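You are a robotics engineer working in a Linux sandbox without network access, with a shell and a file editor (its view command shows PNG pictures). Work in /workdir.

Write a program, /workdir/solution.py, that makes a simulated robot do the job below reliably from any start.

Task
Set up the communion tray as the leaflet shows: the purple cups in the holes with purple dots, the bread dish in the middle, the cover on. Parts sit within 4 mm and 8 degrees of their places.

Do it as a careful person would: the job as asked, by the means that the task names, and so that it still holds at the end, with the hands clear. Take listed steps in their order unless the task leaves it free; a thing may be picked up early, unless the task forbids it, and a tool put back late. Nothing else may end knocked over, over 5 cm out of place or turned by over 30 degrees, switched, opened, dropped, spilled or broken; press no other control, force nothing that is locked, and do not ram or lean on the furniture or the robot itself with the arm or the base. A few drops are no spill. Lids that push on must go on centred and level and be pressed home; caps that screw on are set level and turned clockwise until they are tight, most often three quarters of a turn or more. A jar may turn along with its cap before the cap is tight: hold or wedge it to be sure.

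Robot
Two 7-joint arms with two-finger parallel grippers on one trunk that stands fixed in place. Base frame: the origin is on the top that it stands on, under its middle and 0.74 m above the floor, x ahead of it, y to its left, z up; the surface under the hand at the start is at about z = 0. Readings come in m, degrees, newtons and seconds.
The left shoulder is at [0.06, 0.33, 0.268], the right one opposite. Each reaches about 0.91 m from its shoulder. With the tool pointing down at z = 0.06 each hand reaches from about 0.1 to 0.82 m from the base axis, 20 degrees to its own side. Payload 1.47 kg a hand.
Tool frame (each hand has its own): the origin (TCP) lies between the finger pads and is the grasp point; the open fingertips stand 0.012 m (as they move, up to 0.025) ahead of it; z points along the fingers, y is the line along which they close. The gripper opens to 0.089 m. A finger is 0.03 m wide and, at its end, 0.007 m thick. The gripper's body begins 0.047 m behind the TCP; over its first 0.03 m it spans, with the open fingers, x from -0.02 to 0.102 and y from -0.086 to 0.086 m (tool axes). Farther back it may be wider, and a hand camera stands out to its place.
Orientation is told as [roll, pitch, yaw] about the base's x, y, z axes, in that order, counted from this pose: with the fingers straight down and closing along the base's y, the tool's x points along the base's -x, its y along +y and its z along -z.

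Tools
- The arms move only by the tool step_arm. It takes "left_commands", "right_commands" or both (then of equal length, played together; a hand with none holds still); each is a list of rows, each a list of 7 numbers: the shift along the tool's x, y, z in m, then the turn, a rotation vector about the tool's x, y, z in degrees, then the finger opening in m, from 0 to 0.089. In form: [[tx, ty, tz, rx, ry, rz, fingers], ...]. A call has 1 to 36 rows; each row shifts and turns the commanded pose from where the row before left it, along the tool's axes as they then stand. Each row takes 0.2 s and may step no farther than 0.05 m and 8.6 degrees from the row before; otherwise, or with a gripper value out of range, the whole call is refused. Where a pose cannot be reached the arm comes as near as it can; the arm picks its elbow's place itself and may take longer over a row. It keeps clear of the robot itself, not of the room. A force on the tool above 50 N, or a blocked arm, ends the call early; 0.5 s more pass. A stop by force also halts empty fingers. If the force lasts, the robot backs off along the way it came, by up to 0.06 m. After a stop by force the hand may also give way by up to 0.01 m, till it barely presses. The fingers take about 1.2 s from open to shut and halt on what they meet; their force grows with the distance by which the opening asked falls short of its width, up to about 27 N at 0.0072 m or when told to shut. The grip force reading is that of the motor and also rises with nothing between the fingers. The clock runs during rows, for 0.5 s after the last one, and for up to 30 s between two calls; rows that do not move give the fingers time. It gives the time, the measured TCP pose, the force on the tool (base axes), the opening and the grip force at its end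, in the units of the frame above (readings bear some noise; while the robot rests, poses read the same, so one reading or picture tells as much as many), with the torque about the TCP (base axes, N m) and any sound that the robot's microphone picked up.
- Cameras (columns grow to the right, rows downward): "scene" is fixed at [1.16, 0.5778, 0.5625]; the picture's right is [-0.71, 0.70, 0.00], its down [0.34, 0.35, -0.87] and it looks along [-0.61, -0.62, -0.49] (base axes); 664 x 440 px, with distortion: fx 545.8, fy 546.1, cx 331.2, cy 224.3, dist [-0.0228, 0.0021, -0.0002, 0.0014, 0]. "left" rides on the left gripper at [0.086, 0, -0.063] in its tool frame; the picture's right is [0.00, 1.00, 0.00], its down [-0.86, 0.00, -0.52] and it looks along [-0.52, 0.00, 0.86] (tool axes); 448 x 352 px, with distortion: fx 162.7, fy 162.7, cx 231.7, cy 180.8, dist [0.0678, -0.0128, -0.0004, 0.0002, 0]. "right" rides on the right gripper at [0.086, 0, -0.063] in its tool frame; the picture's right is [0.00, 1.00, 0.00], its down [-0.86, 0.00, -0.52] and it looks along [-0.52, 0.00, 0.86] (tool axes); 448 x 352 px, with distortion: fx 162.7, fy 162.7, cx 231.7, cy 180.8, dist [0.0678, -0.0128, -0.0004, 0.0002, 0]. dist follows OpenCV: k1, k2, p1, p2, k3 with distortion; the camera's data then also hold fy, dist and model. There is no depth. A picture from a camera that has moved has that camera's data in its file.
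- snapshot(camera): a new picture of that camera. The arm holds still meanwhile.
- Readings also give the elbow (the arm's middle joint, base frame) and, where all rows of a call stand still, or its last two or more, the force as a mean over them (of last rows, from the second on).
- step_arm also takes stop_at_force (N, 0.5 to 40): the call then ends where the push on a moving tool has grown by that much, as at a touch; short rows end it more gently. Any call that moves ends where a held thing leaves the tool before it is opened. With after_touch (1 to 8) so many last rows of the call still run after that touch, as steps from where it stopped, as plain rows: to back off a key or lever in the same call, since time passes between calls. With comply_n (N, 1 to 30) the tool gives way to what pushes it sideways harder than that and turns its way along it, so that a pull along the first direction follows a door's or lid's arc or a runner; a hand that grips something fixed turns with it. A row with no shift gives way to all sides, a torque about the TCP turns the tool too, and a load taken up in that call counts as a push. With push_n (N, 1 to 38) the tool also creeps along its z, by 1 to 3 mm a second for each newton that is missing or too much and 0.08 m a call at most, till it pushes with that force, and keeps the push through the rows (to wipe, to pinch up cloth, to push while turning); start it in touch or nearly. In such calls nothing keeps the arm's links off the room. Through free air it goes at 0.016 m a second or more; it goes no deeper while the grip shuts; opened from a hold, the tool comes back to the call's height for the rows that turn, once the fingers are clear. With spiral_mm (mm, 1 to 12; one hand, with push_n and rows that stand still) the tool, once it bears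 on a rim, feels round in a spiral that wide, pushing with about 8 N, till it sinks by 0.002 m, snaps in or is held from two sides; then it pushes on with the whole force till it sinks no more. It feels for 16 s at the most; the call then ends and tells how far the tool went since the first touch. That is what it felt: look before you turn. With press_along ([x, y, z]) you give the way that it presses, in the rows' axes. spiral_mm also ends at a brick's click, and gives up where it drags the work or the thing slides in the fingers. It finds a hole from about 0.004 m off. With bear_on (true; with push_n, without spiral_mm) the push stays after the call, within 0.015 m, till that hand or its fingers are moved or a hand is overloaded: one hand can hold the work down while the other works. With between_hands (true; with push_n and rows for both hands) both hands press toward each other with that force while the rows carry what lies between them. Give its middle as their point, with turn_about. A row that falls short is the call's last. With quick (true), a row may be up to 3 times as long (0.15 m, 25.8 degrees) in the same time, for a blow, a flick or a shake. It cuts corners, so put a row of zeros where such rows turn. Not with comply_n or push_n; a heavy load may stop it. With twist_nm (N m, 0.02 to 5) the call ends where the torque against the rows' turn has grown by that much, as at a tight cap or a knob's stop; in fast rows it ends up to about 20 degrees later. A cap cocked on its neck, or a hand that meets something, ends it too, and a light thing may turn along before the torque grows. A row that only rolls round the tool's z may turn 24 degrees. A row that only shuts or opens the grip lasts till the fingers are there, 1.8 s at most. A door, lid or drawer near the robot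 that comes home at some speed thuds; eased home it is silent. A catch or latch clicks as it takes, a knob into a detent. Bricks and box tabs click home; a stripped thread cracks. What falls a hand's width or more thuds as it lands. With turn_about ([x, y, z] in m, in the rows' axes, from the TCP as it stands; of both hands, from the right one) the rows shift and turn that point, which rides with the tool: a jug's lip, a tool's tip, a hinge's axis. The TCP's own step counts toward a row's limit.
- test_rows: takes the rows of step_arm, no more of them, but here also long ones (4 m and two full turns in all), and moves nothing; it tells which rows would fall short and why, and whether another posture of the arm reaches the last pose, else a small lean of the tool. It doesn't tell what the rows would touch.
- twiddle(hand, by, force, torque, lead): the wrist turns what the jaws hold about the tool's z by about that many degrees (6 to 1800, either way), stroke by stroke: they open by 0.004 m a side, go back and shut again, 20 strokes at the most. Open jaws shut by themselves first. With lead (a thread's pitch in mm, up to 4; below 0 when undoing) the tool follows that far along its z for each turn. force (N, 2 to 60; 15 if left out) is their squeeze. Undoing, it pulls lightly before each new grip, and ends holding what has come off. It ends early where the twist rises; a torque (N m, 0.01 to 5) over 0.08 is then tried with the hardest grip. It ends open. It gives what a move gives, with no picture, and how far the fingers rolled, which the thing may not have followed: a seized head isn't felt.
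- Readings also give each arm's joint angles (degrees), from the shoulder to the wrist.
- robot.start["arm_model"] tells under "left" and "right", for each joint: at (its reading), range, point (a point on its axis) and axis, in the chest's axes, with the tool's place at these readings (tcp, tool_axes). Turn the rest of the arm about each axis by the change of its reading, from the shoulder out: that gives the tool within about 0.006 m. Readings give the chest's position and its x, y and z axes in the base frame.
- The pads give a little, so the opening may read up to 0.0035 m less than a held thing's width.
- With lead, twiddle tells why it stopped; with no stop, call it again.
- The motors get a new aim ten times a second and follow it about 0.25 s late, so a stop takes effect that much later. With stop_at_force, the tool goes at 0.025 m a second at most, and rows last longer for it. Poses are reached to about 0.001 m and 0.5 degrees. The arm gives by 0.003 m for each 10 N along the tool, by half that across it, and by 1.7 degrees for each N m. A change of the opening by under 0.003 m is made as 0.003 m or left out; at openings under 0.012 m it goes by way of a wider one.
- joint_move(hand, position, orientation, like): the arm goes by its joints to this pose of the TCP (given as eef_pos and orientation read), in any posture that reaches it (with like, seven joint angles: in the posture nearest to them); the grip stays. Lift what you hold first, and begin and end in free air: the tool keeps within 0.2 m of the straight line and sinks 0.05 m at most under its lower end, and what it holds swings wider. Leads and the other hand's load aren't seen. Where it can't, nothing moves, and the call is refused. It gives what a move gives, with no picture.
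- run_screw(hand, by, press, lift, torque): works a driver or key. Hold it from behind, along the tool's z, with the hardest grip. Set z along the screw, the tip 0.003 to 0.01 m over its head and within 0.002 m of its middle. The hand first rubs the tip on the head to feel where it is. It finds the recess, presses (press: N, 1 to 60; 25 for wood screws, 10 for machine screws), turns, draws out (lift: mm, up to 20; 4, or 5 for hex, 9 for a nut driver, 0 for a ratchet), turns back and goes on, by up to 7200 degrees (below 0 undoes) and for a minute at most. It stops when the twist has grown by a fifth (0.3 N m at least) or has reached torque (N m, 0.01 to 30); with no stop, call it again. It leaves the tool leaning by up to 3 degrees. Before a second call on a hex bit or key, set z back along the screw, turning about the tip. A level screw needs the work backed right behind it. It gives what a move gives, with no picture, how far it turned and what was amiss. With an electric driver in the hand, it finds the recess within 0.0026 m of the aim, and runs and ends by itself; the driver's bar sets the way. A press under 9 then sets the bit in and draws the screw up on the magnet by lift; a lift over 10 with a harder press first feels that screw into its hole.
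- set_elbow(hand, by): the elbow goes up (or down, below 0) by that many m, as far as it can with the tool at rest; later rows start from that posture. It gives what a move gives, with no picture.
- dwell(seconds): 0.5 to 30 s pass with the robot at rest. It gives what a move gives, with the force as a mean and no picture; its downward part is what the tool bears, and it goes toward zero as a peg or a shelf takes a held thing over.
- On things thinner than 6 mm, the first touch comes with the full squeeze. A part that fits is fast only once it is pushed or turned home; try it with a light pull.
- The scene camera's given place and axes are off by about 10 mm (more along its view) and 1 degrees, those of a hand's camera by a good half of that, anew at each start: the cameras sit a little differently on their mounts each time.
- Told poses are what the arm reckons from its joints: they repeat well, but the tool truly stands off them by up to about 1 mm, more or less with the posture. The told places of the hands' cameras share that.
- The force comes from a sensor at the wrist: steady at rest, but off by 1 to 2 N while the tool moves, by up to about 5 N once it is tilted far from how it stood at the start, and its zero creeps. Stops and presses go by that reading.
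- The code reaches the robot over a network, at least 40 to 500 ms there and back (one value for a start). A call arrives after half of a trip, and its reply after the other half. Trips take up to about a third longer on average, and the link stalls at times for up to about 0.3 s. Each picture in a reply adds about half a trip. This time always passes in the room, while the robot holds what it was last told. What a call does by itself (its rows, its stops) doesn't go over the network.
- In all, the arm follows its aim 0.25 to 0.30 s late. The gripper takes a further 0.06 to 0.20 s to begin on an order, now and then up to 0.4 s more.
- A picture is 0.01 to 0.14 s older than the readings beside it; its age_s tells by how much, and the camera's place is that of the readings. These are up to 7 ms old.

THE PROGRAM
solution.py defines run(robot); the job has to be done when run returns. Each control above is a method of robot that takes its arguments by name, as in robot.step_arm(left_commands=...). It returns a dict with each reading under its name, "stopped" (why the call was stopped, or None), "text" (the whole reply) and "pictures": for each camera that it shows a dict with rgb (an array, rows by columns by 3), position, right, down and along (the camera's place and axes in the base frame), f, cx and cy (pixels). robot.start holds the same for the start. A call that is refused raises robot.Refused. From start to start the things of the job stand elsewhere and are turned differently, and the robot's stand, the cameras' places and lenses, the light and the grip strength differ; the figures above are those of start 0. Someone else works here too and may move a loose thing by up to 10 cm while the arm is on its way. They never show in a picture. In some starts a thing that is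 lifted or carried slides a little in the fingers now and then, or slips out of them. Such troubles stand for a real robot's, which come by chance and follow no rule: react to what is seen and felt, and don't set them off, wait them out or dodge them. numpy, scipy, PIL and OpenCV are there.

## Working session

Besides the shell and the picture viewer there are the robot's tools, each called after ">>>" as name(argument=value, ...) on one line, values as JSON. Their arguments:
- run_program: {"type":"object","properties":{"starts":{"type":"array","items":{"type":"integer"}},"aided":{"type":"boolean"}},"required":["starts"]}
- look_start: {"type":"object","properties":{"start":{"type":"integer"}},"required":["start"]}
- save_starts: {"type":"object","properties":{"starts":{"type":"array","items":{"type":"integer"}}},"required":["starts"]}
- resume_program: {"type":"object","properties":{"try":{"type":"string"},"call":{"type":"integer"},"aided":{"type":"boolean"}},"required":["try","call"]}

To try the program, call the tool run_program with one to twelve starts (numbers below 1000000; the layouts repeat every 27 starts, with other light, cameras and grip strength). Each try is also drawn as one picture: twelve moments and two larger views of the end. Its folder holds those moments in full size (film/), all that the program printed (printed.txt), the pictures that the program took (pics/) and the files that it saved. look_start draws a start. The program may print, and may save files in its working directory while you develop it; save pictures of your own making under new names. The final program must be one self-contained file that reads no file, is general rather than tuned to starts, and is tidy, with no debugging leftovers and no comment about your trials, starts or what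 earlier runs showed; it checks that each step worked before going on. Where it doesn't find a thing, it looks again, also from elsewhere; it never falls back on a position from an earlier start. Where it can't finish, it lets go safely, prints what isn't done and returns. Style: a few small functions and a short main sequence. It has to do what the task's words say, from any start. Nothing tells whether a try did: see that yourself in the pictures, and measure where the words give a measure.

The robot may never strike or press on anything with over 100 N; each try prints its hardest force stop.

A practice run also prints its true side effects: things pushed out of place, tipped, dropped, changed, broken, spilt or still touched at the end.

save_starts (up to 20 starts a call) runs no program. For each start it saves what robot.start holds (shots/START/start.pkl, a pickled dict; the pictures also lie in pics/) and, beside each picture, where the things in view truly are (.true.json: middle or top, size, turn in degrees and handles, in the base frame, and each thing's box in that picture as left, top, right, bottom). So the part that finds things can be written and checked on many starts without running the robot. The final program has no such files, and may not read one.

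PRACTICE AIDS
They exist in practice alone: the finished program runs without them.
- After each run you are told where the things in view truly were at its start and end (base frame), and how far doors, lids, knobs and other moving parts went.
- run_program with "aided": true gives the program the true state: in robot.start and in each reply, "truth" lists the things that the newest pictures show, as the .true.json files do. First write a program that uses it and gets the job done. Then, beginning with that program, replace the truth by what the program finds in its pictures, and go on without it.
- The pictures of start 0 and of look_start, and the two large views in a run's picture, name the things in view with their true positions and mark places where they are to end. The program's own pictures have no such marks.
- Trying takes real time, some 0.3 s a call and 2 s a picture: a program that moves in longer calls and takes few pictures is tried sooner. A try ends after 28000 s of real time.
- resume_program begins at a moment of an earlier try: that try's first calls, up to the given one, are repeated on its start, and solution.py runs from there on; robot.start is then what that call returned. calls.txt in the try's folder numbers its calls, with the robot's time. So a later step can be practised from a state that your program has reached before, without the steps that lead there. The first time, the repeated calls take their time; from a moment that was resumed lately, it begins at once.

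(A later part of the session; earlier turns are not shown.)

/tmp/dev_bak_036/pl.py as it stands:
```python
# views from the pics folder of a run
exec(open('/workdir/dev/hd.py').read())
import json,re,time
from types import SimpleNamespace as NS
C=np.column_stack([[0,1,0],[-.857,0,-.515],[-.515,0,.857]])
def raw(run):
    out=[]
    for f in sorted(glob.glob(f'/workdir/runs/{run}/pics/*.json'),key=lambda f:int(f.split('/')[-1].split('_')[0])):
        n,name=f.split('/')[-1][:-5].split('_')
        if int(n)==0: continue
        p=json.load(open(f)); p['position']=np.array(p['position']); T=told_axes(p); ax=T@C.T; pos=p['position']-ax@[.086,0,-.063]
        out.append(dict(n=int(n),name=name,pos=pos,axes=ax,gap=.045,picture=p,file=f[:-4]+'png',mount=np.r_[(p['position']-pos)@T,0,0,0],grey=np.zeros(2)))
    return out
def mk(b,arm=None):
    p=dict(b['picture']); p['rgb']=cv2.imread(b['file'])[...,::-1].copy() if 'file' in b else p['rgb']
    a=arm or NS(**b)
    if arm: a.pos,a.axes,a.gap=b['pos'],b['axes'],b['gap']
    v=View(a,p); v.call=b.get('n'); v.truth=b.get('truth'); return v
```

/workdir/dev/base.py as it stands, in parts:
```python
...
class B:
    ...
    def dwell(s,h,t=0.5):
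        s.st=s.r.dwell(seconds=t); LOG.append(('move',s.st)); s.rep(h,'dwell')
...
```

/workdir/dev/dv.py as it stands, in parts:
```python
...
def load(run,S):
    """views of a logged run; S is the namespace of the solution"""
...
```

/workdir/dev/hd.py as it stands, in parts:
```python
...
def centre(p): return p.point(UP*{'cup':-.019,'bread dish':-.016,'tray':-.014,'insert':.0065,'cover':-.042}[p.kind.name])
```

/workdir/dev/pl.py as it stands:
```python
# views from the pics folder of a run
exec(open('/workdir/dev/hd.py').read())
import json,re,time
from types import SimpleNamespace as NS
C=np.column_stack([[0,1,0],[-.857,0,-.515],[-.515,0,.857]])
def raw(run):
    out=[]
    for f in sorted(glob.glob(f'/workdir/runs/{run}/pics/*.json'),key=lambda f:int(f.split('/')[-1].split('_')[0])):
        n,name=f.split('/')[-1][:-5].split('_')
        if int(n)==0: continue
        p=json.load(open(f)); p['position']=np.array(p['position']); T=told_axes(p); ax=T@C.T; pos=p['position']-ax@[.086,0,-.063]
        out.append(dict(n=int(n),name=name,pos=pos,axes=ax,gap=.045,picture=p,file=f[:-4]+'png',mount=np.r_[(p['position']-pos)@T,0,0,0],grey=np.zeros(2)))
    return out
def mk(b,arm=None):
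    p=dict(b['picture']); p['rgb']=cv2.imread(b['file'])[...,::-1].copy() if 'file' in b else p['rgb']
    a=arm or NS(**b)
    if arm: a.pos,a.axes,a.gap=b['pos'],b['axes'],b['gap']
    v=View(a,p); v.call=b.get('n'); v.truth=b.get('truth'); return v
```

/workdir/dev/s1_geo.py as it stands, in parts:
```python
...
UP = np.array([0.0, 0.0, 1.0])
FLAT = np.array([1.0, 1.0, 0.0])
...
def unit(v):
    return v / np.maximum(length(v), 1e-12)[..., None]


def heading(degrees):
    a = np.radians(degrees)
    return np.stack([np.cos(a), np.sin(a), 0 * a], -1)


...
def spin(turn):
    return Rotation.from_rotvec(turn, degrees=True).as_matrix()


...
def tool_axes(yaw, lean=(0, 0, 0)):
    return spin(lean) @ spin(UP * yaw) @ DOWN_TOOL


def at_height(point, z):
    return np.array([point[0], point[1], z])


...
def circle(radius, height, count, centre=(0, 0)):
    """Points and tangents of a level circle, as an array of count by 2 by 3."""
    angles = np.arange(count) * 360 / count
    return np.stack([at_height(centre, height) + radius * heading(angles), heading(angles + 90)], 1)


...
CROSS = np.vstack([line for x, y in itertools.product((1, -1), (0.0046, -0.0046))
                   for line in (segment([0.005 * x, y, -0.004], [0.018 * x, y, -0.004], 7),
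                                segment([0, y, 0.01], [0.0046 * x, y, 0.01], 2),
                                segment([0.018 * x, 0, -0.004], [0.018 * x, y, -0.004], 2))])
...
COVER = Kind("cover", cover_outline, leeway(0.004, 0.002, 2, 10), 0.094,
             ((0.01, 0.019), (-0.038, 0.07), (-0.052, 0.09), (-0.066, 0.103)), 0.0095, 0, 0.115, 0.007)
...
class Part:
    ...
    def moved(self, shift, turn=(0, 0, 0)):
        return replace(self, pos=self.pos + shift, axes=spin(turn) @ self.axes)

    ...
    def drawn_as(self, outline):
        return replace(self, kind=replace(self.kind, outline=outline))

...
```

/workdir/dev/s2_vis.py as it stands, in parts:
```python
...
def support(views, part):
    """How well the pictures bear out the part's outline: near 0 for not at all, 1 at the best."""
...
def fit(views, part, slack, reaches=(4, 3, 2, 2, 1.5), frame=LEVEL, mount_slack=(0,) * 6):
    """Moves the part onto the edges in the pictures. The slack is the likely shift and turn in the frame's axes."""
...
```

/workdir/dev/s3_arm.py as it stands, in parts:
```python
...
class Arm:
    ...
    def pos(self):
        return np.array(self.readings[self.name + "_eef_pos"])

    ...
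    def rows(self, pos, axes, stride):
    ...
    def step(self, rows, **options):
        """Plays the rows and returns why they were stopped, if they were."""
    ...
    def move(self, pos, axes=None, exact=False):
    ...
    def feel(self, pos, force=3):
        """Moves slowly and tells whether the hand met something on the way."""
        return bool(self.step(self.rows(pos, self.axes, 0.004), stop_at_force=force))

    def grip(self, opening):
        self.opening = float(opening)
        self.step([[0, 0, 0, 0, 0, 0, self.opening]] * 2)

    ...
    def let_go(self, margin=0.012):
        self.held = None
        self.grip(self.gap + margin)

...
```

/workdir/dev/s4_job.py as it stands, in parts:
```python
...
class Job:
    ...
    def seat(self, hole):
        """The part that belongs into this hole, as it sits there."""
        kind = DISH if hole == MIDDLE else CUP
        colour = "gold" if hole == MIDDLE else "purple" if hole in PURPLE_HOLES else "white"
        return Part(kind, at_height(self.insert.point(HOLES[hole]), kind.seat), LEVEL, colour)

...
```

```bash
cd /workdir; cat runs/024_start26/printed.txt | cut -c1-200; cat dev/s1_geo.py dev/s2_vis.py dev/s3_arm.py dev/s4_job.py > solution.py; cat >> solution.py <<'EOF'


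def run(robot):
    rd = dict(robot.start)
    def say():
        T = {}
        for c in ('scene', 'left'):
            s = robot.snapshot(camera=c); rd['pictures'] = s['pictures']
            for o in s['truth']: T[o['name'], tuple(o['centre'])] = o
        print(rd['left_eef_pos'], rd['left_finger_gap'], rd['left_ft_force'], [(o['name'][-5:], o['centre'], o['tilt']) for o in T.values() if 'cover' in o['name'] or 'n tray' in o['name'] or 'insert' in o['name'] or 'n cup' in o['name'] and o['tilt'] > 0], sum('n cup' in o['name'] for o in T.values()))
    say(); arm = Arm(robot, rd, 'left'); arm.opening = 0.0215
    for i in range(4):
        rd.update(robot.dwell(seconds=4)); say()
    arm.move(np.array([0.4445, -0.0362, 0.1177]), tool_axes(90.5)); arm.grip(0.0025)
    arm.step(arm.rows(arm.pos + 0.05 * UP, arm.axes, 0.004)); arm.move(arm.pos + [0, 0.25, 0.1]); say()
EOF
```

```text
{'stopped': None, 'left_eef_pos': [0.409, 0.0026, 0.1767], 'left_orientation': [-0.1, 0.0, -180.0], 'left_ft_force': [0.0, 0.3, 0.6], 'left_finger_gap': 0.0215}
left communion tray [0.446, -0.035, 0.014] 0 3.0 [0.0, 0.028]
left cup insert [0.446, -0.036, 0.027] 0 -89.0 [0.018, 0.037]
left communion cup [0.376, -0.035, 0.023] 0 96.0 [0.004, 0.042]
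left communion cup [0.384, -0.071, 0.023] 0 98.0 [0.004, 0.042]
left communion cup [0.507, -0.069, 0.023] 0 163.0 [0.004, 0.042]
left communion cup [0.446, -0.105, 0.023] 0 7.0 [0.004, 0.042]
left communion cup [0.411, -0.096, 0.023] 0 83.0 [0.004, 0.042]
left communion cup [0.481, -0.096, 0.023] 0 96.0 [0.004, 0.042]
left communion cup [0.515, -0.034, 0.023] 0 -60.0 [0.004, 0.042]
left communion cup [0.383, -0.001, 0.023] 0 -142.0 [0.004, 0.042]
left communion cup [0.41, 0.026, 0.025] 24 81.0 [-0.001, 0.052]
left communion cup [0.445, 0.035, 0.023] 0 92.0 [0.004, 0.042]
left communion cup [0.505, 0.0, 0.023] 0 97.0 [0.004, 0.042]
left communion cup [0.479, 0.026, 0.023] 0 177.0 [0.004, 0.042]
left bread dish [0.446, -0.036, 0.037] 0 -79.0 [0.021, 0.053]
left tray cover [0.445, -0.036, 0.075] 1 91.0 [0.02, 0.129]
scene communion tray [0.446, -0.035, 0.014] 0 3.0 [0.0, 0.028]
scene cup insert [0.446, -0.036, 0.027] 0 -89.0 [0.018, 0.037]
scene communion cup [0.376, -0.035, 0.023] 0 96.0 [0.004, 0.042]
scene communion cup [0.384, -0.071, 0.023] 0 98.0 [0.004, 0.042]
scene communion cup [0.507, -0.069, 0.023] 0 163.0 [0.004, 0.042]
scene communion cup [0.446, -0.105, 0.023] 0 7.0 [0.004, 0.042]
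scene communion cup [0.411, -0.096, 0.023] 0 83.0 [0.004, 0.042]
scene communion cup [0.481, -0.096, 0.023] 0 96.0 [0.004, 0.042]
scene communion cup [0.515, -0.034, 0.023] 0 -60.0 [0.004, 0.042]
scene communion cup [0.383, -0.001, 0.023] 0 -142.0 [0.004, 0.042]
scene communion cup [0.445, 0.035, 0.023] 0 92.0 [0.004, 0.042]
scene communion cup [0.505, 0.0, 0.023] 0 97.0 [0.004, 0.042]
scene communion cup [0.479, 0.026, 0.023] 0 177.0 [0.004, 0.042]
scene bread dish [0.446, -0.036, 0.037] 0 -79.0 [0.021, 0.053]
scene tray cover [0.445, -0.036, 0.075] 1 91.0 [0.02, 0.129]
scene leaflet [0.216, -0.03, 0.133] 0 90.0 [0.0, 0.265]
```

>>> resume_program(try="023_start26", call=616, aided=true)

```text
start 26: the program ran to its end; ended at 998 s after 20 calls; force stops 0; side effects: communion cover is still touched; picture: runs/048_start26/film.png
truly, at the start (base frame, m): communion tray middle [0.446, -0.035, 0.014], turned 3.0 degrees; cup insert middle [0.43, -0.4, 0.015], turned -93.0 degrees; communion cup middle [0.653, -0.26, 0.025], turned 92.0 degrees; communion cup middle [0.651, -0.193, 0.025], turned 92.0 degrees; communion cup middle [0.703, -0.32, 0.013], turned 123.0 degrees; communion cup middle [0.564, -0.281, 0.025], turned 3.0 degrees; communion cup middle [0.587, -0.195, 0.025], turned 92.0 degrees; communion cup middle [0.45, -0.249, 0.025], turned 87.0 degrees; communion cup middle [0.664, 0.351, 0.025], turned -90.0 degrees; communion cup middle [0.603, 0.375, 0.025], turned -73.0 degrees; communion cup middle [0.676, 0.162, 0.025], turned 83.0 degrees; communion cup middle [0.589, 0.149, 0.025], turned 93.0 degrees; communion cup middle [0.586, 0.216, 0.025], turned 93.0 degrees; communion cup middle [0.584, 0.318, 0.025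], turned 139.0 degrees; bread dish middle [0.678, -0.44, 0.02], turned -82.0 degrees; tray cover middle [0.405, 0.328, 0.057], turned -105.0 degrees
truly, at the end (base frame, m): communion tray middle [0.446, -0.035, 0.014], turned 3.0 degrees; cup insert middle [0.445, -0.034, 0.027], turned -89.0 degrees; communion cup middle [0.375, -0.034, 0.023], turned 95.0 degrees; communion cup middle [0.384, -0.072, 0.023], turned 98.0 degrees; communion cup middle [0.507, -0.068, 0.023], turned 163.0 degrees; communion cup middle [0.446, -0.105, 0.023], turned 7.0 degrees; communion cup middle [0.411, -0.096, 0.023], turned 83.0 degrees; communion cup middle [0.481, -0.096, 0.023], turned 96.0 degrees; communion cup middle [0.515, -0.034, 0.023], turned -60.0 degrees; communion cup middle [0.382, 0.0, 0.023], turned -142.0 degrees; communion cup middle [0.41, 0.027, 0.023], turned 82.0 degrees; communion cup middle [0.445, 0.035, 0.023], turned 90.0 degrees; communion cup middle [0.505, 0.0, 0.023], turned 97.0 degrees; communion cup middle [0.479, 0.026, 0.023], turned 177.0 degrees; bread dish middle [0.446, -0.035, 0.037], turned -78.0 degrees; tray cover middle [0.445, 0.213, 0.223], turned 91.0 degrees
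[0.4446, -0.037, 0.1187] 0.0215 [0.1, 0.3, 0.3] [(' tray', [0.446, -0.035, 0.014], 0), ('cover', [0.446, -0.037, 0.073], 0)] 0
[0.4445, -0.037, 0.1187] 0.0215 [0.0, 0.2, 0.3] [(' tray', [0.446, -0.035, 0.014], 0), ('cover', [0.446, -0.037, 0.073], 0)] 0
[0.4446, -0.037, 0.1187] 0.0215 [0.1, 0.2, 0.4] [(' tray', [0.446, -0.035, 0.014], 0), ('cover', [0.446, -0.037, 0.073], 0)] 0
[0.4445, -0.037, 0.1187] 0.0215 [0.0, 0.3, 0.3] [(' tray', [0.446, -0.035, 0.014], 0), ('cover', [0.446, -0.037, 0.073], 0)] 0
[0.4445, -0.037, 0.1187] 0.0215 [0.3, 0.1, 0.4] [(' tray', [0.446, -0.035, 0.014], 0), ('cover', [0.446, -0.037, 0.073], 0)] 0
[0.4445, 0.2128, 0.2673] 0.0096 [0.0, 0.3, -2.2] [(' tray', [0.446, -0.035, 0.014], 0), ('nsert', [0.445, -0.034, 0.027], 0), ('cover', [0.445, 0.213, 0.223], 0)] 12
```

```bash
cd /workdir; cat > solution.py <<'EOF'
def run(robot):
    rd = dict(robot.start); T = {}
    for c in ('scene', 'left'):
        for o in robot.snapshot(camera=c)['truth']: T[o['name'], tuple(o['centre'])] = o
    print(rd['left_eef_pos'], rd['left_orientation'], rd['left_finger_gap'], rd['left_ft_force'], [(o['name'][-5:], o['centre'], o['tilt']) for o in T.values() if 'cover' in o['name'] or 'n tray' in o['name'] or 'insert' in o['name'] or 'n cup' in o['name'] and o['tilt'] > 0], sum('n cup' in o['name'] for o in T.values()), rd['text'][-300:])
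EOF
```

```text
(no output)
```

>>> resume_program(try="023_start26", call=617, aided=true)

```text
start 26: the program ran to its end; ended at 967 s after 2 calls; force stops 0; side effects: none; picture: runs/049_start26/film.png
truly, at the start (base frame, m): communion tray middle [0.446, -0.035, 0.014], turned 3.0 degrees; cup insert middle [0.43, -0.4, 0.015], turned -93.0 degrees; communion cup middle [0.653, -0.26, 0.025], turned 92.0 degrees; communion cup middle [0.651, -0.193, 0.025], turned 92.0 degrees; communion cup middle [0.703, -0.32, 0.013], turned 123.0 degrees; communion cup middle [0.564, -0.281, 0.025], turned 3.0 degrees; communion cup middle [0.587, -0.195, 0.025], turned 92.0 degrees; communion cup middle [0.45, -0.249, 0.025], turned 87.0 degrees; communion cup middle [0.664, 0.351, 0.025], turned -90.0 degrees; communion cup middle [0.603, 0.375, 0.025], turned -73.0 degrees; communion cup middle [0.676, 0.162, 0.025], turned 83.0 degrees; communion cup middle [0.589, 0.149, 0.025], turned 93.0 degrees; communion cup middle [0.586, 0.216, 0.025], turned 93.0 degrees; communion cup middle [0.584, 0.318, 0.025], turned 139.0 degrees; bread dish middle [0.678, -0.44, 0.02], turned -82.0 degrees; tray cover middle [0.405, 0.328, 0.057], turned -105.0 degrees
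truly, at the end (base frame, m): communion tray middle [0.446, -0.035, 0.014], turned 3.0 degrees; tray cover middle [0.446, -0.037, 0.073], turned 91.0 degrees; leaflet middle [0.216, -0.03, 0.133], turned 90.0 degrees; drain board middle [0.514, -0.297, 0.003], turned 92.0 degrees; drain board middle [0.508, 0.246, 0.003], turned 93.0 degrees
[0.4443, -0.0371, 0.1782] [-0.6, 5.2, 90.5] 0.0215 [-0.3, 0.1, 0.3] [(' tray', [0.446, -0.035, 0.014], 0), ('cover', [0.446, -0.037, 0.073], 0)] 0 7
right_finger_force: 0.2
right_joint angles: [-16.1, -8.6, -1.4, 120.9, -0.3, 67.6, -17.3]
right_elbow: [0.067, -0.3329, 0.5659]
left joints allow a turn about the tool's z of: [160.0, -220.0]
chest position: [-0.0001, -0.0002, 0.2682]
chest axes: [[1.0, 0.0, 0.0], [0.0, 1.0, 0.0], [0.0, 0.0, 1.0]]
```

>>> resume_program(try="023_start26", call=618, aided=true)

```text
start 26: the program ran to its end; ended at 970 s after 2 calls; force stops 0; side effects: none; picture: runs/050_start26/film.png
truly, at the start (base frame, m): communion tray middle [0.446, -0.035, 0.014], turned 3.0 degrees; cup insert middle [0.43, -0.4, 0.015], turned -93.0 degrees; communion cup middle [0.653, -0.26, 0.025], turned 92.0 degrees; communion cup middle [0.651, -0.193, 0.025], turned 92.0 degrees; communion cup middle [0.703, -0.32, 0.013], turned 123.0 degrees; communion cup middle [0.564, -0.281, 0.025], turned 3.0 degrees; communion cup middle [0.587, -0.195, 0.025], turned 92.0 degrees; communion cup middle [0.45, -0.249, 0.025], turned 87.0 degrees; communion cup middle [0.664, 0.351, 0.025], turned -90.0 degrees; communion cup middle [0.603, 0.375, 0.025], turned -73.0 degrees; communion cup middle [0.676, 0.162, 0.025], turned 83.0 degrees; communion cup middle [0.589, 0.149, 0.025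], turned 93.0 degrees; communion cup middle [0.586, 0.216, 0.025], turned 93.0 degrees; communion cup middle [0.584, 0.318, 0.025], turned 139.0 degrees; bread dish middle [0.678, -0.44, 0.02], turned -82.0 degrees; tray cover middle [0.405, 0.328, 0.057], turned -105.0 degrees
truly, at the end (base frame, m): communion tray middle [0.446, -0.035, 0.014], turned 3.0 degrees; tray cover middle [0.446, -0.037, 0.073], turned 91.0 degrees; leaflet middle [0.216, -0.03, 0.133], turned 90.0 degrees; drain board middle [0.514, -0.297, 0.003], turned 92.0 degrees; drain board middle [0.508, 0.246, 0.003], turned 93.0 degrees
[0.4244, -0.0844, 0.1932] [0.1, -0.1, 179.9] 0.0215 [0.3, 0.1, 0.3] [(' tray', [0.446, -0.035, 0.014], 0), ('cover', [0.446, -0.037, 0.073], 0)] 0 7
right_finger_force: 0.2
right_joint angles: [-16.1, -8.6, -1.4, 121.0, -0.3, 67.6, -17.3]
right_elbow: [0.067, -0.3329, 0.5659]
left joints allow a turn about the tool's z of: [260.0, -130.0]
chest position: [-0.0001, -0.0002, 0.2682]
chest axes: [[1.0, 0.0, 0.0], [0.0, 1.0, 0.0], [0.0, 0.0, 1.0]]
```

>>> resume_program(try="023_start26", call=622, aided=true)

```text
start 26: the program ran to its end; ended at 978 s after 2 calls; force stops 0; side effects: none; picture: runs/051_start26/film.png
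truly, at the start (base frame, m): communion tray middle [0.446, -0.035, 0.014], turned 3.0 degrees; cup insert middle [0.43, -0.4, 0.015], turned -93.0 degrees; communion cup middle [0.653, -0.26, 0.025], turned 92.0 degrees; communion cup middle [0.651, -0.193, 0.025], turned 92.0 degrees; communion cup middle [0.703, -0.32, 0.013], turned 123.0 degrees; communion cup middle [0.564, -0.281, 0.025], turned 3.0 degrees; communion cup middle [0.587, -0.195, 0.025], turned 92.0 degrees; communion cup middle [0.45, -0.249, 0.025], turned 87.0 degrees; communion cup middle [0.664, 0.351, 0.025], turned -90.0 degrees; communion cup middle [0.603, 0.375, 0.025], turned -73.0 degrees; communion cup middle [0.676, 0.162, 0.025], turned 83.0 degrees; communion cup middle [0.589, 0.149, 0.025], turned 93.0 degrees; communion cup middle [0.586, 0.216, 0.025], turned 93.0 degrees; communion cup middle [0.584, 0.318, 0.025], turned 139.0 degrees; bread dish middle [0.678, -0.44, 0.02], turned -82.0 degrees; tray cover middle [0.405, 0.328, 0.057], turned -105.0 degrees
truly, at the end (base frame, m): communion tray middle [0.446, -0.035, 0.014], turned 3.0 degrees; tray cover middle [0.446, -0.037, 0.073], turned 91.0 degrees; leaflet middle [0.216, -0.03, 0.133], turned 90.0 degrees; drain board middle [0.514, -0.297, 0.003], turned 92.0 degrees; drain board middle [0.508, 0.246, 0.003], turned 93.0 degrees
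[0.409, -0.0753, 0.1701] [-0.2, 0.3, -179.9] 0.0215 [0.0, 0.0, 0.3] [(' tray', [0.446, -0.035, 0.014], 0), ('cover', [0.446, -0.037, 0.073], 0)] 0 7
right_finger_force: 0.2
right_joint angles: [-16.1, -8.6, -1.4, 121.0, -0.3, 67.6, -17.3]
right_elbow: [0.067, -0.3329, 0.5659]
left joints allow a turn about the tool's z of: [260.0, -130.0]
chest position: [-0.0001, -0.0002, 0.2682]
chest axes: [[1.0, 0.0, 0.0], [0.0, 1.0, 0.0], [0.0, 0.0, 1.0]]
```

>>> resume_program(try="023_start26", call=623, aided=true)

```text
start 26: the program ran to its end; ended at 979 s after 2 calls; force stops 0; side effects: none; picture: runs/052_start26/film.png
truly, at the start (base frame, m): communion tray middle [0.446, -0.035, 0.014], turned 3.0 degrees; cup insert middle [0.43, -0.4, 0.015], turned -93.0 degrees; communion cup middle [0.653, -0.26, 0.025], turned 92.0 degrees; communion cup middle [0.651, -0.193, 0.025], turned 92.0 degrees; communion cup middle [0.703, -0.32, 0.013], turned 123.0 degrees; communion cup middle [0.564, -0.281, 0.025], turned 3.0 degrees; communion cup middle [0.587, -0.195, 0.025], turned 92.0 degrees; communion cup middle [0.45, -0.249, 0.025], turned 87.0 degrees; communion cup middle [0.664, 0.351, 0.025], turned -90.0 degrees; communion cup middle [0.603, 0.375, 0.025], turned -73.0 degrees; communion cup middle [0.676, 0.162, 0.025], turned 83.0 degrees; communion cup middle [0.589, 0.149, 0.025], turned 93.0 degrees; communion cup middle [0.586, 0.216, 0.025], turned 93.0 degrees; communion cup middle [0.584, 0.318, 0.025], turned 139.0 degrees; bread dish middle [0.678, -0.44, 0.02], turned -82.0 degrees; tray cover middle [0.405, 0.328, 0.057], turned -105.0 degrees
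truly, at the end (base frame, m): communion tray middle [0.446, -0.035, 0.014], turned 3.0 degrees; tray cover middle [0.446, -0.037, 0.073], turned 91.0 degrees; leaflet middle [0.216, -0.03, 0.133], turned 90.0 degrees; drain board middle [0.514, -0.297, 0.003], turned 92.0 degrees; drain board middle [0.508, 0.246, 0.003], turned 93.0 degrees
[0.4088, -0.0752, 0.17] [-0.2, 0.3, -179.9] 0.0215 [0.1, 0.1, 0.3] [(' tray', [0.446, -0.035, 0.014], 0), ('cover', [0.446, -0.037, 0.073], 0)] 0 taken
```

>>> resume_program(try="023_start26", call=624, aided=true)

```text
start 26: the program ran to its end; ended at 981 s after 2 calls; force stops 0; side effects: none; picture: runs/053_start26/film.png
truly, at the start (base frame, m): communion tray middle [0.446, -0.035, 0.014], turned 3.0 degrees; cup insert middle [0.43, -0.4, 0.015], turned -93.0 degrees; communion cup middle [0.653, -0.26, 0.025], turned 92.0 degrees; communion cup middle [0.651, -0.193, 0.025], turned 92.0 degrees; communion cup middle [0.703, -0.32, 0.013], turned 123.0 degrees; communion cup middle [0.564, -0.281, 0.025], turned 3.0 degrees; communion cup middle [0.587, -0.195, 0.025], turned 92.0 degrees; communion cup middle [0.45, -0.249, 0.025], turned 87.0 degrees; communion cup middle [0.664, 0.351, 0.025], turned -90.0 degrees; communion cup middle [0.603, 0.375, 0.025], turned -73.0 degrees; communion cup middle [0.676, 0.162, 0.025], turned 83.0 degrees; communion cup middle [0.589, 0.149, 0.025], turned 93.0 degrees; communion cup middle [0.586, 0.216, 0.025], turned 93.0 degrees; communion cup middle [0.584, 0.318, 0.025], turned 139.0 degrees; bread dish middle [0.678, -0.44, 0.02], turned -82.0 degrees; tray cover middle [0.405, 0.328, 0.057], turned -105.0 degrees
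truly, at the end (base frame, m): communion tray middle [0.446, -0.035, 0.014], turned 3.0 degrees; tray cover middle [0.446, -0.037, 0.073], turned 91.0 degrees; leaflet middle [0.216, -0.03, 0.133], turned 90.0 degrees; drain board middle [0.514, -0.297, 0.003], turned 92.0 degrees; drain board middle [0.508, 0.246, 0.003], turned 93.0 degrees
[0.4093, 0.0029, 0.1697] [-0.1, 0.0, 179.6] 0.0215 [0.1, 0.1, 0.0] [(' tray', [0.446, -0.035, 0.014], 0), ('cover', [0.446, -0.037, 0.073], 0)] 0 7
right_finger_force: 0.2
right_joint angles: [-16.1, -8.6, -1.4, 121.0, -0.3, 67.6, -17.3]
right_elbow: [0.067, -0.3329, 0.5659]
left joints allow a turn about the tool's z of: [220.0, -130.0]
chest position: [-0.0001, -0.0002, 0.2682]
chest axes: [[1.0, 0.0, 0.0], [0.0, 1.0, 0.0], [0.0, 0.0, 1.0]]
```

>>> resume_program(try="023_start26", call=626, aided=true)

```text
start 26: the program ran to its end; ended at 982 s after 2 calls; force stops 0; side effects: none; picture: runs/054_start26/film.png
truly, at the start (base frame, m): communion tray middle [0.446, -0.035, 0.014], turned 3.0 degrees; cup insert middle [0.43, -0.4, 0.015], turned -93.0 degrees; communion cup middle [0.653, -0.26, 0.025], turned 92.0 degrees; communion cup middle [0.651, -0.193, 0.025], turned 92.0 degrees; communion cup middle [0.703, -0.32, 0.013], turned 123.0 degrees; communion cup middle [0.564, -0.281, 0.025], turned 3.0 degrees; communion cup middle [0.587, -0.195, 0.025], turned 92.0 degrees; communion cup middle [0.45, -0.249, 0.025], turned 87.0 degrees; communion cup middle [0.664, 0.351, 0.025], turned -90.0 degrees; communion cup middle [0.603, 0.375, 0.025], turned -73.0 degrees; communion cup middle [0.676, 0.162, 0.025], turned 83.0 degrees; communion cup middle [0.589, 0.149, 0.025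], turned 93.0 degrees; communion cup middle [0.586, 0.216, 0.025], turned 93.0 degrees; communion cup middle [0.584, 0.318, 0.025], turned 139.0 degrees; bread dish middle [0.678, -0.44, 0.02], turned -82.0 degrees; tray cover middle [0.405, 0.328, 0.057], turned -105.0 degrees
truly, at the end (base frame, m): communion tray middle [0.446, -0.035, 0.014], turned 3.0 degrees; tray cover middle [0.445, -0.036, 0.075], turned 91.0 degrees; drain board middle [0.514, -0.297, 0.003], turned 92.0 degrees; drain board middle [0.508, 0.246, 0.003], turned 93.0 degrees
[0.4718, 0.4601, 0.2597] [0.2, 0.1, 179.7] 0.0215 [-0.1, 0.4, 0.1] [(' tray', [0.446, -0.035, 0.014], 0), ('nsert', [0.446, -0.036, 0.027], 0), ('n cup', [0.41, 0.026, 0.025], 24), ('cover', [0.445, -0.036, 0.075], 1)] 12 _finger_force: 0.2
right_joint angles: [-16.1, -8.6, -1.4, 121.0, -0.3, 67.6, -17.3]
right_elbow: [0.067, -0.3329, 0.5659]
left joints allow a turn about the tool's z of: [160.0, -190.0]
chest position: [-0.0001, -0.0002, 0.2682]
chest axes: [[1.0, 0.0001, 0.0], [-0.0001, 1.0, 0.0], [0.0, 0.0, 1.0]]
```

```bash
cd /workdir; tail -6 runs/024_start26/calls.txt; ls runs/024_start26 runs/024_start26/pics | tail; tail -5 runs/054_start26/calls.txt; cat dev/probe2.py; for f in runs/023_start26/pics/*_left.json; do echo $f; done | sort -t/ -k4 -n | tail -3 | while read f; do echo $f; python3 -c "import json,sys; d=json.load(open('$f')); print(d['position'], d.get('age_s'))"; done
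```

```text
622 975.0 s step_arm
623 975.2 s snapshot
624 977.4 s step_arm
625 977.6 s snapshot
626 978.0 s snapshot
627 978.3 s snapshot
printed.txt
solution.py

runs/024_start26/pics:
681_left.json
681_left.png
682_left.json
682_left.png
683_scene.json
683_scene.png
624 977.4 s step_arm
625 977.6 s snapshot
626 981.4 s step_arm
627 981.6 s snapshot
628 982.0 s snapshot
def run(robot):
    print({k: v for k, v in robot.start.items() if k in ('left_eef_pos', 'left_orientation', 'left_ft_force', 'left_finger_gap', 'stopped')})
    T = {}
    for cam in ('left', 'scene'):
        for o in robot.snapshot(camera=cam)['truth']: T[o['name'], tuple(o['centre'])] = o
    for o in T.values():
        if 'cover' in o['name'] or 'n tray' in o['name'] or ('n cup' in o['name'] and (o['tilt'] > 1 or abs(o['centre'][0] - .41) + abs(o['centre'][1] - .026) < .02)): print(o['name'], o['centre'], o.get('tilt'), o.get('yaw'), o.get('foot_top_z'))
runs/023_start26/pics/676_left.json
[0.5091, 0.0157, 0.2634] 0.073
runs/023_start26/pics/678_left.json
[0.4943, -0.0767, 0.2409] 0.067
runs/023_start26/pics/680_left.json
[0.4954, 0.0026, 0.2404] 0.077
```

>>> resume_program(try="023_start26", call=625, aided=true)

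```text
start 26: the program ran to its end; ended at 981 s after 2 calls; force stops 0; side effects: none; picture: runs/055_start26/film.png
truly, at the start (base frame, m): communion tray middle [0.446, -0.035, 0.014], turned 3.0 degrees; cup insert middle [0.43, -0.4, 0.015], turned -93.0 degrees; communion cup middle [0.653, -0.26, 0.025], turned 92.0 degrees; communion cup middle [0.651, -0.193, 0.025], turned 92.0 degrees; communion cup middle [0.703, -0.32, 0.013], turned 123.0 degrees; communion cup middle [0.564, -0.281, 0.025], turned 3.0 degrees; communion cup middle [0.587, -0.195, 0.025], turned 92.0 degrees; communion cup middle [0.45, -0.249, 0.025], turned 87.0 degrees; communion cup middle [0.664, 0.351, 0.025], turned -90.0 degrees; communion cup middle [0.603, 0.375, 0.025], turned -73.0 degrees; communion cup middle [0.676, 0.162, 0.025], turned 83.0 degrees; communion cup middle [0.589, 0.149, 0.025], turned 93.0 degrees; communion cup middle [0.586, 0.216, 0.025], turned 93.0 degrees; communion cup middle [0.584, 0.318, 0.025], turned 139.0 degrees; bread dish middle [0.678, -0.44, 0.02], turned -82.0 degrees; tray cover middle [0.405, 0.328, 0.057], turned -105.0 degrees
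truly, at the end (base frame, m): communion tray middle [0.446, -0.035, 0.014], turned 3.0 degrees; tray cover middle [0.446, -0.037, 0.073], turned 91.0 degrees; leaflet middle [0.216, -0.03, 0.133], turned 90.0 degrees; drain board middle [0.514, -0.297, 0.003], turned 92.0 degrees; drain board middle [0.508, 0.246, 0.003], turned 93.0 degrees
[0.4094, 0.0033, 0.1695] [-0.1, 0.0, 179.7] 0.0215 [-0.1, 0.4, 0.3] [(' tray', [0.446, -0.035, 0.014], 0), ('cover', [0.446, -0.037, 0.073], 0)] 0 taken
```

```bash
cd /workdir; for f in $(ls runs/023_start26/pics/*_left.json | sort -t/ -k4 -n | tail -9); do python3 -c "import json,sys; d=json.load(open('$f')); import numpy as np; C=np.column_stack([[0,1,0],[-.857,0,-.515],[-.515,0,.857]]); T=np.column_stack([d['right'],d['down'],d['along']]); print('$f', (np.array(d['position'])-T@C.T@[.086,0,-.063]).round(4))"; done; cat dev/s1_geo.py dev/s2_vis.py dev/s3_arm.py dev/s4_job.py > solution.py; cat >> solution.py <<'EOF'


def run(robot):
    rd = dict(robot.start)
    s = robot.snapshot(camera='left'); rd['pictures'] = s['pictures']
    arm = Arm(robot, rd, 'left'); arm.opening = 0.0025
    print(arm.pos, rd['left_orientation'], rd['left_ft_force'], rd['stopped'])
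    arm.step(arm.rows(arm.pos + 0.05 * UP, arm.axes, 0.004)); arm.move(arm.pos + [0, 0.25, 0.1])
EOF
```

```text
runs/023_start26/pics/646_left.json [0.4132 0.3721 0.1629]
runs/023_start26/pics/649_left.json [0.4037 0.3283 0.1423]
runs/023_start26/pics/656_left.json [ 0.4433 -0.035   0.1401]
runs/023_start26/pics/661_left.json [ 0.4441 -0.0353  0.1425]
runs/023_start26/pics/666_left.json [ 0.4437 -0.0361  0.1464]
runs/023_start26/pics/674_left.json [ 0.4242 -0.0851  0.201 ]
runs/023_start26/pics/676_left.json [0.423  0.0148 0.2006]
runs/023_start26/pics/678_left.json [ 0.4081 -0.0768  0.1782]
runs/023_start26/pics/680_left.json [0.4092 0.0025 0.1777]
```

>>> resume_program(try="023_start26", call=613)

```text
start 26: the program ran to its end; ended at 968 s after 3 calls; force stops 0; side effects: communion cover is still touched; picture: runs/056_start26/film.png
truly, at the start (base frame, m): communion tray middle [0.446, -0.035, 0.014], turned 3.0 degrees; cup insert middle [0.43, -0.4, 0.015], turned -93.0 degrees; communion cup middle [0.653, -0.26, 0.025], turned 92.0 degrees; communion cup middle [0.651, -0.193, 0.025], turned 92.0 degrees; communion cup middle [0.703, -0.32, 0.013], turned 123.0 degrees; communion cup middle [0.564, -0.281, 0.025], turned 3.0 degrees; communion cup middle [0.587, -0.195, 0.025], turned 92.0 degrees; communion cup middle [0.45, -0.249, 0.025], turned 87.0 degrees; communion cup middle [0.664, 0.351, 0.025], turned -90.0 degrees; communion cup middle [0.603, 0.375, 0.025], turned -73.0 degrees; communion cup middle [0.676, 0.162, 0.025], turned 83.0 degrees; communion cup middle [0.589, 0.149, 0.025], turned 93.0 degrees; communion cup middle [0.586, 0.216, 0.025], turned 93.0 degrees; communion cup middle [0.584,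 0.318, 0.025], turned 139.0 degrees; bread dish middle [0.678, -0.44, 0.02], turned -82.0 degrees; tray cover middle [0.405, 0.328, 0.057], turned -105.0 degrees
truly, at the end (base frame, m): communion tray middle [0.446, -0.035, 0.014], turned 3.0 degrees; cup insert middle [0.445, -0.034, 0.027], turned -89.0 degrees; communion cup middle [0.375, -0.034, 0.023], turned 95.0 degrees; communion cup middle [0.384, -0.071, 0.023], turned 98.0 degrees; communion cup middle [0.507, -0.068, 0.023], turned 163.0 degrees; communion cup middle [0.446, -0.105, 0.023], turned 7.0 degrees; communion cup middle [0.411, -0.096, 0.023], turned 83.0 degrees; communion cup middle [0.481, -0.096, 0.023], turned 96.0 degrees; communion cup middle [0.515, -0.034, 0.023], turned -60.0 degrees; communion cup middle [0.382, 0.0, 0.023], turned -142.0 degrees; communion cup middle [0.41, 0.027, 0.023], turned 82.0 degrees; communion cup middle [0.445, 0.035, 0.023], turned 90.0 degrees; communion cup middle [0.505, 0.0, 0.023], turned 97.0 degrees; communion cup middle [0.479, 0.026, 0.023], turned 177.0 degrees; bread dish middle [0.446, -0.035, 0.037], turned -78.0 degrees; tray cover middle [0.444, 0.21, 0.241], turned 90.0 degrees
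[ 0.4439 -0.0371  0.1329] [-0.3, 4.8, 89.9] [0.0, 0.3, -2.4] None
```

>>> resume_program(try="024_start26", call=615, aided=true)

```text
start 26: the program ran to its end; ended at 970 s after 3 calls; force stops 0; side effects: communion cover is still touched; picture: runs/057_start26/film.png
truly, at the start (base frame, m): communion tray middle [0.446, -0.035, 0.014], turned 3.0 degrees; cup insert middle [0.43, -0.4, 0.015], turned -93.0 degrees; communion cup middle [0.653, -0.26, 0.025], turned 92.0 degrees; communion cup middle [0.651, -0.193, 0.025], turned 92.0 degrees; communion cup middle [0.703, -0.32, 0.013], turned 123.0 degrees; communion cup middle [0.564, -0.281, 0.025], turned 3.0 degrees; communion cup middle [0.587, -0.195, 0.025], turned 92.0 degrees; communion cup middle [0.45, -0.249, 0.025], turned 87.0 degrees; communion cup middle [0.664, 0.351, 0.025], turned -90.0 degrees; communion cup middle [0.603, 0.375, 0.025], turned -73.0 degrees; communion cup middle [0.676, 0.162, 0.025], turned 83.0 degrees; communion cup middle [0.589, 0.149, 0.025], turned 93.0 degrees; communion cup middle [0.586, 0.216, 0.025], turned 93.0 degrees; communion cup middle [0.584, 0.318, 0.025], turned 139.0 degrees; bread dish middle [0.678, -0.44, 0.02], turned -82.0 degrees; tray cover middle [0.405, 0.328, 0.057], turned -105.0 degrees
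truly, at the end (base frame, m): communion tray middle [0.446, -0.035, 0.014], turned 3.0 degrees; cup insert middle [0.445, -0.034, 0.027], turned -89.0 degrees; communion cup middle [0.375, -0.034, 0.023], turned 95.0 degrees; communion cup middle [0.384, -0.072, 0.023], turned 98.0 degrees; communion cup middle [0.507, -0.068, 0.023], turned 163.0 degrees; communion cup middle [0.446, -0.105, 0.023], turned 7.0 degrees; communion cup middle [0.411, -0.096, 0.023], turned 83.0 degrees; communion cup middle [0.481, -0.096, 0.023], turned 96.0 degrees; communion cup middle [0.515, -0.034, 0.023], turned -60.0 degrees; communion cup middle [0.382, 0.0, 0.023], turned -142.0 degrees; communion cup middle [0.41, 0.027, 0.023], turned 82.0 degrees; communion cup middle [0.445, 0.035, 0.023], turned 90.0 degrees; communion cup middle [0.505, 0.0, 0.023], turned 97.0 degrees; communion cup middle [0.479, 0.026, 0.023], turned 177.0 degrees; bread dish middle [0.446, -0.035, 0.037], turned -78.0 degrees; tray cover middle [0.446, 0.211, 0.224], turned 90.0 degrees
[ 0.4441 -0.0362  0.1177] [-0.3, 4.7, 90.5] [0.4, 1.7, -2.4] stopped in row 4 (left hand): the force on the tool changed by as much as was asked; the commanded pose now lies on the row's line, as far along as the tool got
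```

```bash
cd /workdir; cat dev/s1_geo.py dev/s2_vis.py dev/s3_arm.py dev/s4_job.py > solution.py; cat >> solution.py <<'EOF'


def run(robot):
    rd = dict(robot.start); rng = np.random.default_rng(5); F = open('log.txt', 'w')
    rd['pictures'] = robot.snapshot(camera='left')['pictures']
    arm = Arm(robot, rd, 'left'); arm.opening = 0.0025
    def see(cam='scene'):
        T = robot.snapshot(camera=cam)['truth']; get = lambda n: [o for o in T if n in o['name']]
        return get('cover')[0], get('n tray')[0], get('n cup')
    arm.move(arm.pos + 0.03 * UP)
    for k in range(40):
        cover, tray, _ = see(); c = np.array(tray['centre']); rel = arm.pos - cover['centre']
        off = heading(rng.uniform(0, 360)) * rng.uniform(0.002, 0.008); lean = heading(rng.uniform(0, 360)) * rng.uniform(0, 5)
        axes = spin(lean) @ arm.axes; seat = at_height(c + off, 0.073) + spin(lean) @ rel
        arm.move(seat + 0.045 * UP, axes); arm.move(seat + 0.019 * UP, axes); arm.move(seat + 0.012 * UP, axes)
        f0 = rd['left_ft_force']; arm.feel(seat - 0.008 * UP); z = arm.pos[2] - seat[2]
        arm.let_go(); arm.grip(0.03); cover, tray, cups = see(); cc = np.array(cover['centre'])
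        arm.move(cc + 0.043 * UP, tool_axes(cover['yaw'] % 180)); arm.grip(0.0025)
        arm.step(arm.rows(arm.pos + 0.03 * UP, arm.axes, 0.006)); arm.move(arm.pos + 0.06 * UP, tool_axes(90)); arm.move(arm.pos + [0, -0.0, 0.1])
        _, _, cups2 = see()
        print(k, 'off', (off * 1000).round(1)[:2], 'lean', lean.round(1)[:2], 'f', f0, 'touch', round(z * 1000, 1), 'rest', ((cc - at_height(tray['centre'], 0.073)) * 1000).round(0), cover['tilt'],
              len(cups), len(cups2), [(o['centre'], o['tilt']) for o in cups + cups2 if o['tilt'] > 1], file=F, flush=True)
        arm.move(at_height(arm.pos, 0.17))
EOF
```

```text
(no output)
```

>>> resume_program(try="037_start1025", call=508, aided=true)

```text
start 1025: the program crashed; ended at 1099 s after 405 calls; force stops 0; side effects: communion cover is still touched; picture: runs/058_start1025/film.png
truly, at the start (base frame, m): communion tray middle [0.446, -0.035, 0.014], turned 3.0 degrees; cup insert middle [0.43, -0.399, 0.015], turned -93.0 degrees; communion cup middle [0.653, -0.26, 0.025], turned 92.0 degrees; communion cup middle [0.651, -0.193, 0.025], turned 92.0 degrees; communion cup middle [0.704, -0.32, 0.013], turned 123.0 degrees; communion cup middle [0.564, -0.281, 0.025], turned 3.0 degrees; communion cup middle [0.587, -0.195, 0.025], turned 92.0 degrees; communion cup middle [0.451, -0.249, 0.025], turned 87.0 degrees; communion cup middle [0.664, 0.351, 0.025], turned -90.0 degrees; communion cup middle [0.603, 0.376, 0.025], turned -73.0 degrees; communion cup middle [0.676, 0.163, 0.025], turned 83.0 degrees; communion cup middle [0.589, 0.15, 0.025], turned 93.0 degrees; communion cup middle [0.585, 0.217, 0.025], turned 93.0 degrees; communion cup middle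 [0.584, 0.319, 0.025], turned 139.0 degrees; bread dish middle [0.678, -0.439, 0.02], turned -82.0 degrees; tray cover middle [0.405, 0.328, 0.057], turned -105.0 degrees
truly, at the end (base frame, m): communion tray middle [0.444, -0.034, 0.014], turned 3.0 degrees; tray cover middle [0.445, -0.035, 0.073], turned 91.0 degrees; leaflet middle [0.216, -0.03, 0.133], turned 90.0 degrees; drain board middle [0.514, -0.297, 0.003], turned 92.0 degrees; drain board middle [0.508, 0.246, 0.003], turned 93.0 degrees
Traceback (most recent call last):
  File "solution.py", line 1214, in run
    arm.step(arm.rows(arm.pos + 0.03 * UP, arm.axes, 0.006)); arm.move(arm.pos + 0.06 * UP, tool_axes(90)); arm.move(arm.pos + [0, -0.0, 0.1])
                                                              ~~~~~~~~^^^^^^^^^^^^^^^^^^^^^^^^^^^^^^^^^^^^
  File "solution.py", line 593, in move
    raise Mishap(f"the {self.name} arm was stopped")
<run_path>.Mishap: the left arm was stopped
```

```bash
cd /workdir; cat runs/058*/log.txt
```

```text
0 off [ 2.3 -6.4] lean [-1.4 -0.1] f [0.7, 0.5, -0.7] touch 4.1 rest [1. 0. 0.] 0 2 12 [([0.481, 0.027, 0.025], 28)]
1 off [4.1 1.4] lean [-0.2  0.1] f [0.0, 0.1, -1.8] touch 5.6 rest [2. 0. 0.] 0 2 12 [([0.481, 0.027, 0.025], 28)]
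2 off [7.6 2.4] lean [-0.7 -1. ] f [-0.3, -0.1, -0.8] touch 12.3 rest [1. 1. 0.] 0 2 12 [([0.376, -0.036, 0.025], 21), ([0.481, 0.027, 0.025], 28)]
3 off [-7.2  3.1] lean [ 3.4 -2.5] f [-0.1, 0.0, -1.1] touch 7.9 rest [-6.  2.  4.] 3 2 12 [([0.48, 0.027, 0.025], 27)]
4 off [-3.9  3.1] lean [-0.1 -0.3] f [-0.2, -0.3, -1.9] touch 0.5 rest [-1.  1.  0.] 0 2 12 [([0.48, 0.027, 0.025], 27)]
5 off [-3.4 -1.2] lean [ 0.2 -0.2] f [-0.1, 0.1, -1.8] touch 6.1 rest [-1.  0.  0.] 0 2 12 [([0.479, 0.026, 0.025], 23)]
6 off [-3.1 -6.5] lean [0.6 4.4] f [1.1, -0.4, 0.6] touch 12.8 rest [1. 1. 0.] 0 2 12 [([0.506, 0.002, 0.025], 27)]
7 off [ 1.5 -1.5] lean [-0. -0.] f [-0.3, 0.2, -1.8] touch -0.7 rest [ 1. -1.  0.] 0 2 12 [([0.505, 0.002, 0.025], 25)]
8 off [-4.6 -0.1] lean [0.5 1.6] f [0.0, -0.1, -1.6] touch 8.5 rest [-1.  1.  0.] 0 2 12 [([0.504, 0.002, 0.025], 24)]
9 off [ 1.3 -3.7] lean [2.1 2.8] f [-0.2, -0.1, -2.1] touch 4.2 rest [ 1. -1.  0.] 0 2 12 [([0.504, 0.002, 0.025], 23)]
10 off [-6.4  2.2] lean [0.1 1.6] f [0.0, -0.1, -2.0] touch 8.8 rest [-4.  2.  4.] 3 2 12 [([0.503, 0.001, 0.025], 21)]
11 off [ 1.6 -4.8] lean [-1.2 -0. ] f [0.2, -0.2, -1.9] touch 1.7 rest [ 0. -2.  0.] 0 2 12 [([0.503, 0.001, 0.025], 21)]
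12 off [7.6 0.7] lean [3.6 2.2] f [0.0, 0.7, -0.3] touch 4.3 rest [7. 0. 4.] 3 2 12 [([0.502, 0.001, 0.025], 20)]
13 off [-5.2  5.7] lean [-3.8  2.8] f [1.1, 1.5, 1.1] touch 9.5 rest [-4.  7.  4.] 4 2 12 [([0.504, 0.001, 0.025], 28)]
14 off [-3.2 -1.2] lean [-0.2 -3.4] f [0.0, 0.5, -1.7] touch 5.6 rest [0. 1. 0.] 0 2 12 [([0.503, 0.003, 0.026], 26)]
15 off [-1.9 -4.4] lean [0.6 3.2] f [1.3, 0.9, 0.5] touch 10.9 rest [ 0. -1.  0.] 0 2 12 []
16 off [4.8 3.8] lean [-1.2 -1.4] f [0.2, 0.1, -1.0] touch 8.1 rest [1. 1. 0.] 0 2 12 []
17 off [ 0.9 -3. ] lean [-3.1  2.5] f [0.3, 0.2, -0.5] touch 10.5 rest [ 0. -1.  0.] 0 2 12 []
18 off [-4.6  4.3] lean [-3.6 -3.1] f [0.0, 0.1, -1.3] touch 5.1 rest [-5.  4.  4.] 3 2 12 []
19 off [ 6.3 -0.3] lean [ 0.3 -0.7] f [0.0, 0.1, -1.4] touch 7.1 rest [2. 0. 0.] 0 2 12 []
20 off [-1.6 -6.9] lean [-2.3  1.6] f [-0.2, 0.4, -1.5] touch 9.1 rest [ 0. -8.  4.] 3 2 12 []
21 off [-7.7  1. ] lean [-0.8  1.8] f [0.6, 0.2, -1.1] touch 7.9 rest [-6.  0.  4.] 3 2 12 []
22 off [4.5 0. ] lean [-3.2 -3.4] f [-0.4, 0.9, 2.8] touch 9.5 rest [1. 1. 0.] 0 2 12 []
23 off [ 3.5 -1.8] lean [ 0.9 -0.1] f [0.1, 0.4, -1.3] touch 7.4 rest [ 1. -1.  0.] 0 2 12 []
24 off [ 1.3 -2.6] lean [-0.3  0.2] f [0.0, 0.2, -1.6] touch 1.7 rest [ 1. -1.  0.] 0 2 12 []
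25 off [ 4.4 -5.4] lean [1.7 2. ] f [0.1, 0.2, -1.5] touch 3.8 rest [ 5. -5.  4.] 3 2 12 []
```

```bash
cd /workdir; cat > dev/u47.py <<'EOF'
exec(open('/workdir/dev/pl2.py').read())
cases=pickle.load(open('/workdir/dev/hover.pkl','rb'))
rng=np.random.default_rng(0)
def outline(r,cross=True):
    def f(eye):
        skirt, foot = circle(r, -0.0845, 120), circle(r, -0.094, 120)
        outside = unit(skirt[:, 0] * FLAT) @ eye - r
        return [foot[outside > 0], skirt[(outside <= 0) & (-outside < eye[2] + 0.0845)]]+[CROSS]*cross
    return f
V=[mk(b) for b in cases]
def test(name,ol,slack,reaches=(5,4,3,2,2,1.5),slid=0):
    E=[]
    for b,v in zip(cases,V):
        o=b['cover']; c=np.array(o['centre'])
        if o['tilt']>3: continue
        ax=v.tool; up=unit(UP-ax[:,1]*ax[2,1]); x=np.cross(ax[:,1],up)
        p=Part(COVER,c+.042*up,np.column_stack([x,ax[:,1],up])); p=p.moved(-ax[:,1]*((p.pos-v.tcp)@ax[:,1])+UP*(.001+slid)).drawn_as(ol)
        f=fit([v],p,slack,reaches,ax); E.append(np.r_[(centre(f)-c)@ax*[1,1,-1]*1000,support([v],f)])
    E=np.array(E); print(f'{name:28s} mean',E.mean(0).round(2),'sd',E.std(0).round(2),'max',np.abs(E).max(0).round(1),'min',E.min(0).round(2)[2:]); return E
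S=(0.002,0.0005,0.003,0.5,5,1,0)
for slid in (0,.007):
    print('slid',slid)
    E=test('now',outline(.1022),S,slid=slid)
    test('r .103',outline(.103),S,slid=slid)
    test('r .1035',outline(.1035),S,slid=slid)
    test('swell',outline(.1022),S[:6]+(1,),slid=slid)
    test('no cross',outline(.1022,False),S,slid=slid)
    test('reach 7',outline(.1022),S,(7,5,4,3,2,1.5),slid=slid)
    test('z .005',outline(.1022),(0.002,0.0005,0.005,0.5,5,1,0),slid=slid)
    test('x tilt 2',outline(.1022),(0.002,0.0005,0.003,2,5,1,0),slid=slid)
EOF
python3 dev/u47.py
```

```text
slid 0
now                          mean [-0.62 -0.32  1.47  0.67] sd [0.62 0.6  1.05 0.06] max [1.8 1.5 3.8 0.8] min [-0.6   0.49]
r .103                       mean [-1.03 -0.3   0.7   0.68] sd [0.83 0.56 1.01 0.05] max [2.4 1.3 2.6 0.8] min [-1.33  0.59]
r .1035                      mean [-1.22 -0.31  0.08  0.69] sd [1.09 0.49 0.84 0.05] max [2.8 1.3 1.7 0.8] min [-1.73  0.58]
swell                        mean [-0.35 -0.29  2.29  0.67] sd [0.68 0.54 1.4  0.06] max [2.  1.2 4.9 0.8] min [-0.52  0.54]
no cross                     mean [ 0.67 -0.29  1.72  0.74] sd [0.6  0.56 1.21 0.07] max [1.7 1.4 3.7 0.8] min [-1.18  0.48]
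reach 7                      mean [-0.77 -0.31  1.84  0.68] sd [0.84 0.57 1.1  0.05] max [3.4 1.2 4.1 0.8] min [-0.29  0.58]
z .005                       mean [-0.56 -0.32  1.6   0.67] sd [0.65 0.6  1.08 0.06] max [1.8 1.5 4.1 0.8] min [-0.61  0.48]
x tilt 2                     mean [-0.64 -0.35  1.44  0.67] sd [0.61 0.61 1.07 0.06] max [1.8 1.5 3.8 0.8] min [-0.6   0.48]
slid 0.007
now                          mean [-0.38 -0.37  4.18  0.64] sd [0.88 0.69 1.34 0.1 ] max [2.6 2.3 7.  0.8] min [1.87 0.38]
r .103                       mean [-0.53 -0.36  4.72  0.51] sd [0.76 0.71 1.84 0.19] max [2.1 2.  7.9 0.8] min [0.46 0.15]
r .1035                      mean [-0.54 -0.31  5.32  0.45] sd [0.9  0.71 2.31 0.21] max [1.9 2.1 8.7 0.8] min [-0.03  0.11]
swell                        mean [-0.37 -0.32  5.45  0.57] sd [0.97 0.69 1.17 0.1 ] max [2.5 2.2 7.3 0.8] min [3.24 0.37]
no cross                     mean [ 1.16 -0.27  2.52  0.76] sd [0.58 0.54 1.13 0.05] max [2.2 1.2 4.7 0.8] min [0.01 0.66]
reach 7                      mean [-0.36 -0.28  3.33  0.69] sd [0.57 0.58 0.88 0.06] max [1.3 1.4 4.9 0.8] min [1.49 0.56]
z .005                       mean [-0.6  -0.36  3.78  0.65] sd [0.8  0.67 1.44 0.1 ] max [2.7 2.2 6.8 0.8] min [1.41 0.38]
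x tilt 2                     mean [-0.46 -0.35  4.3   0.64] sd [0.86 0.67 1.31 0.1 ] max [2.5 2.3 7.1 0.8] min [1.76 0.39]
```

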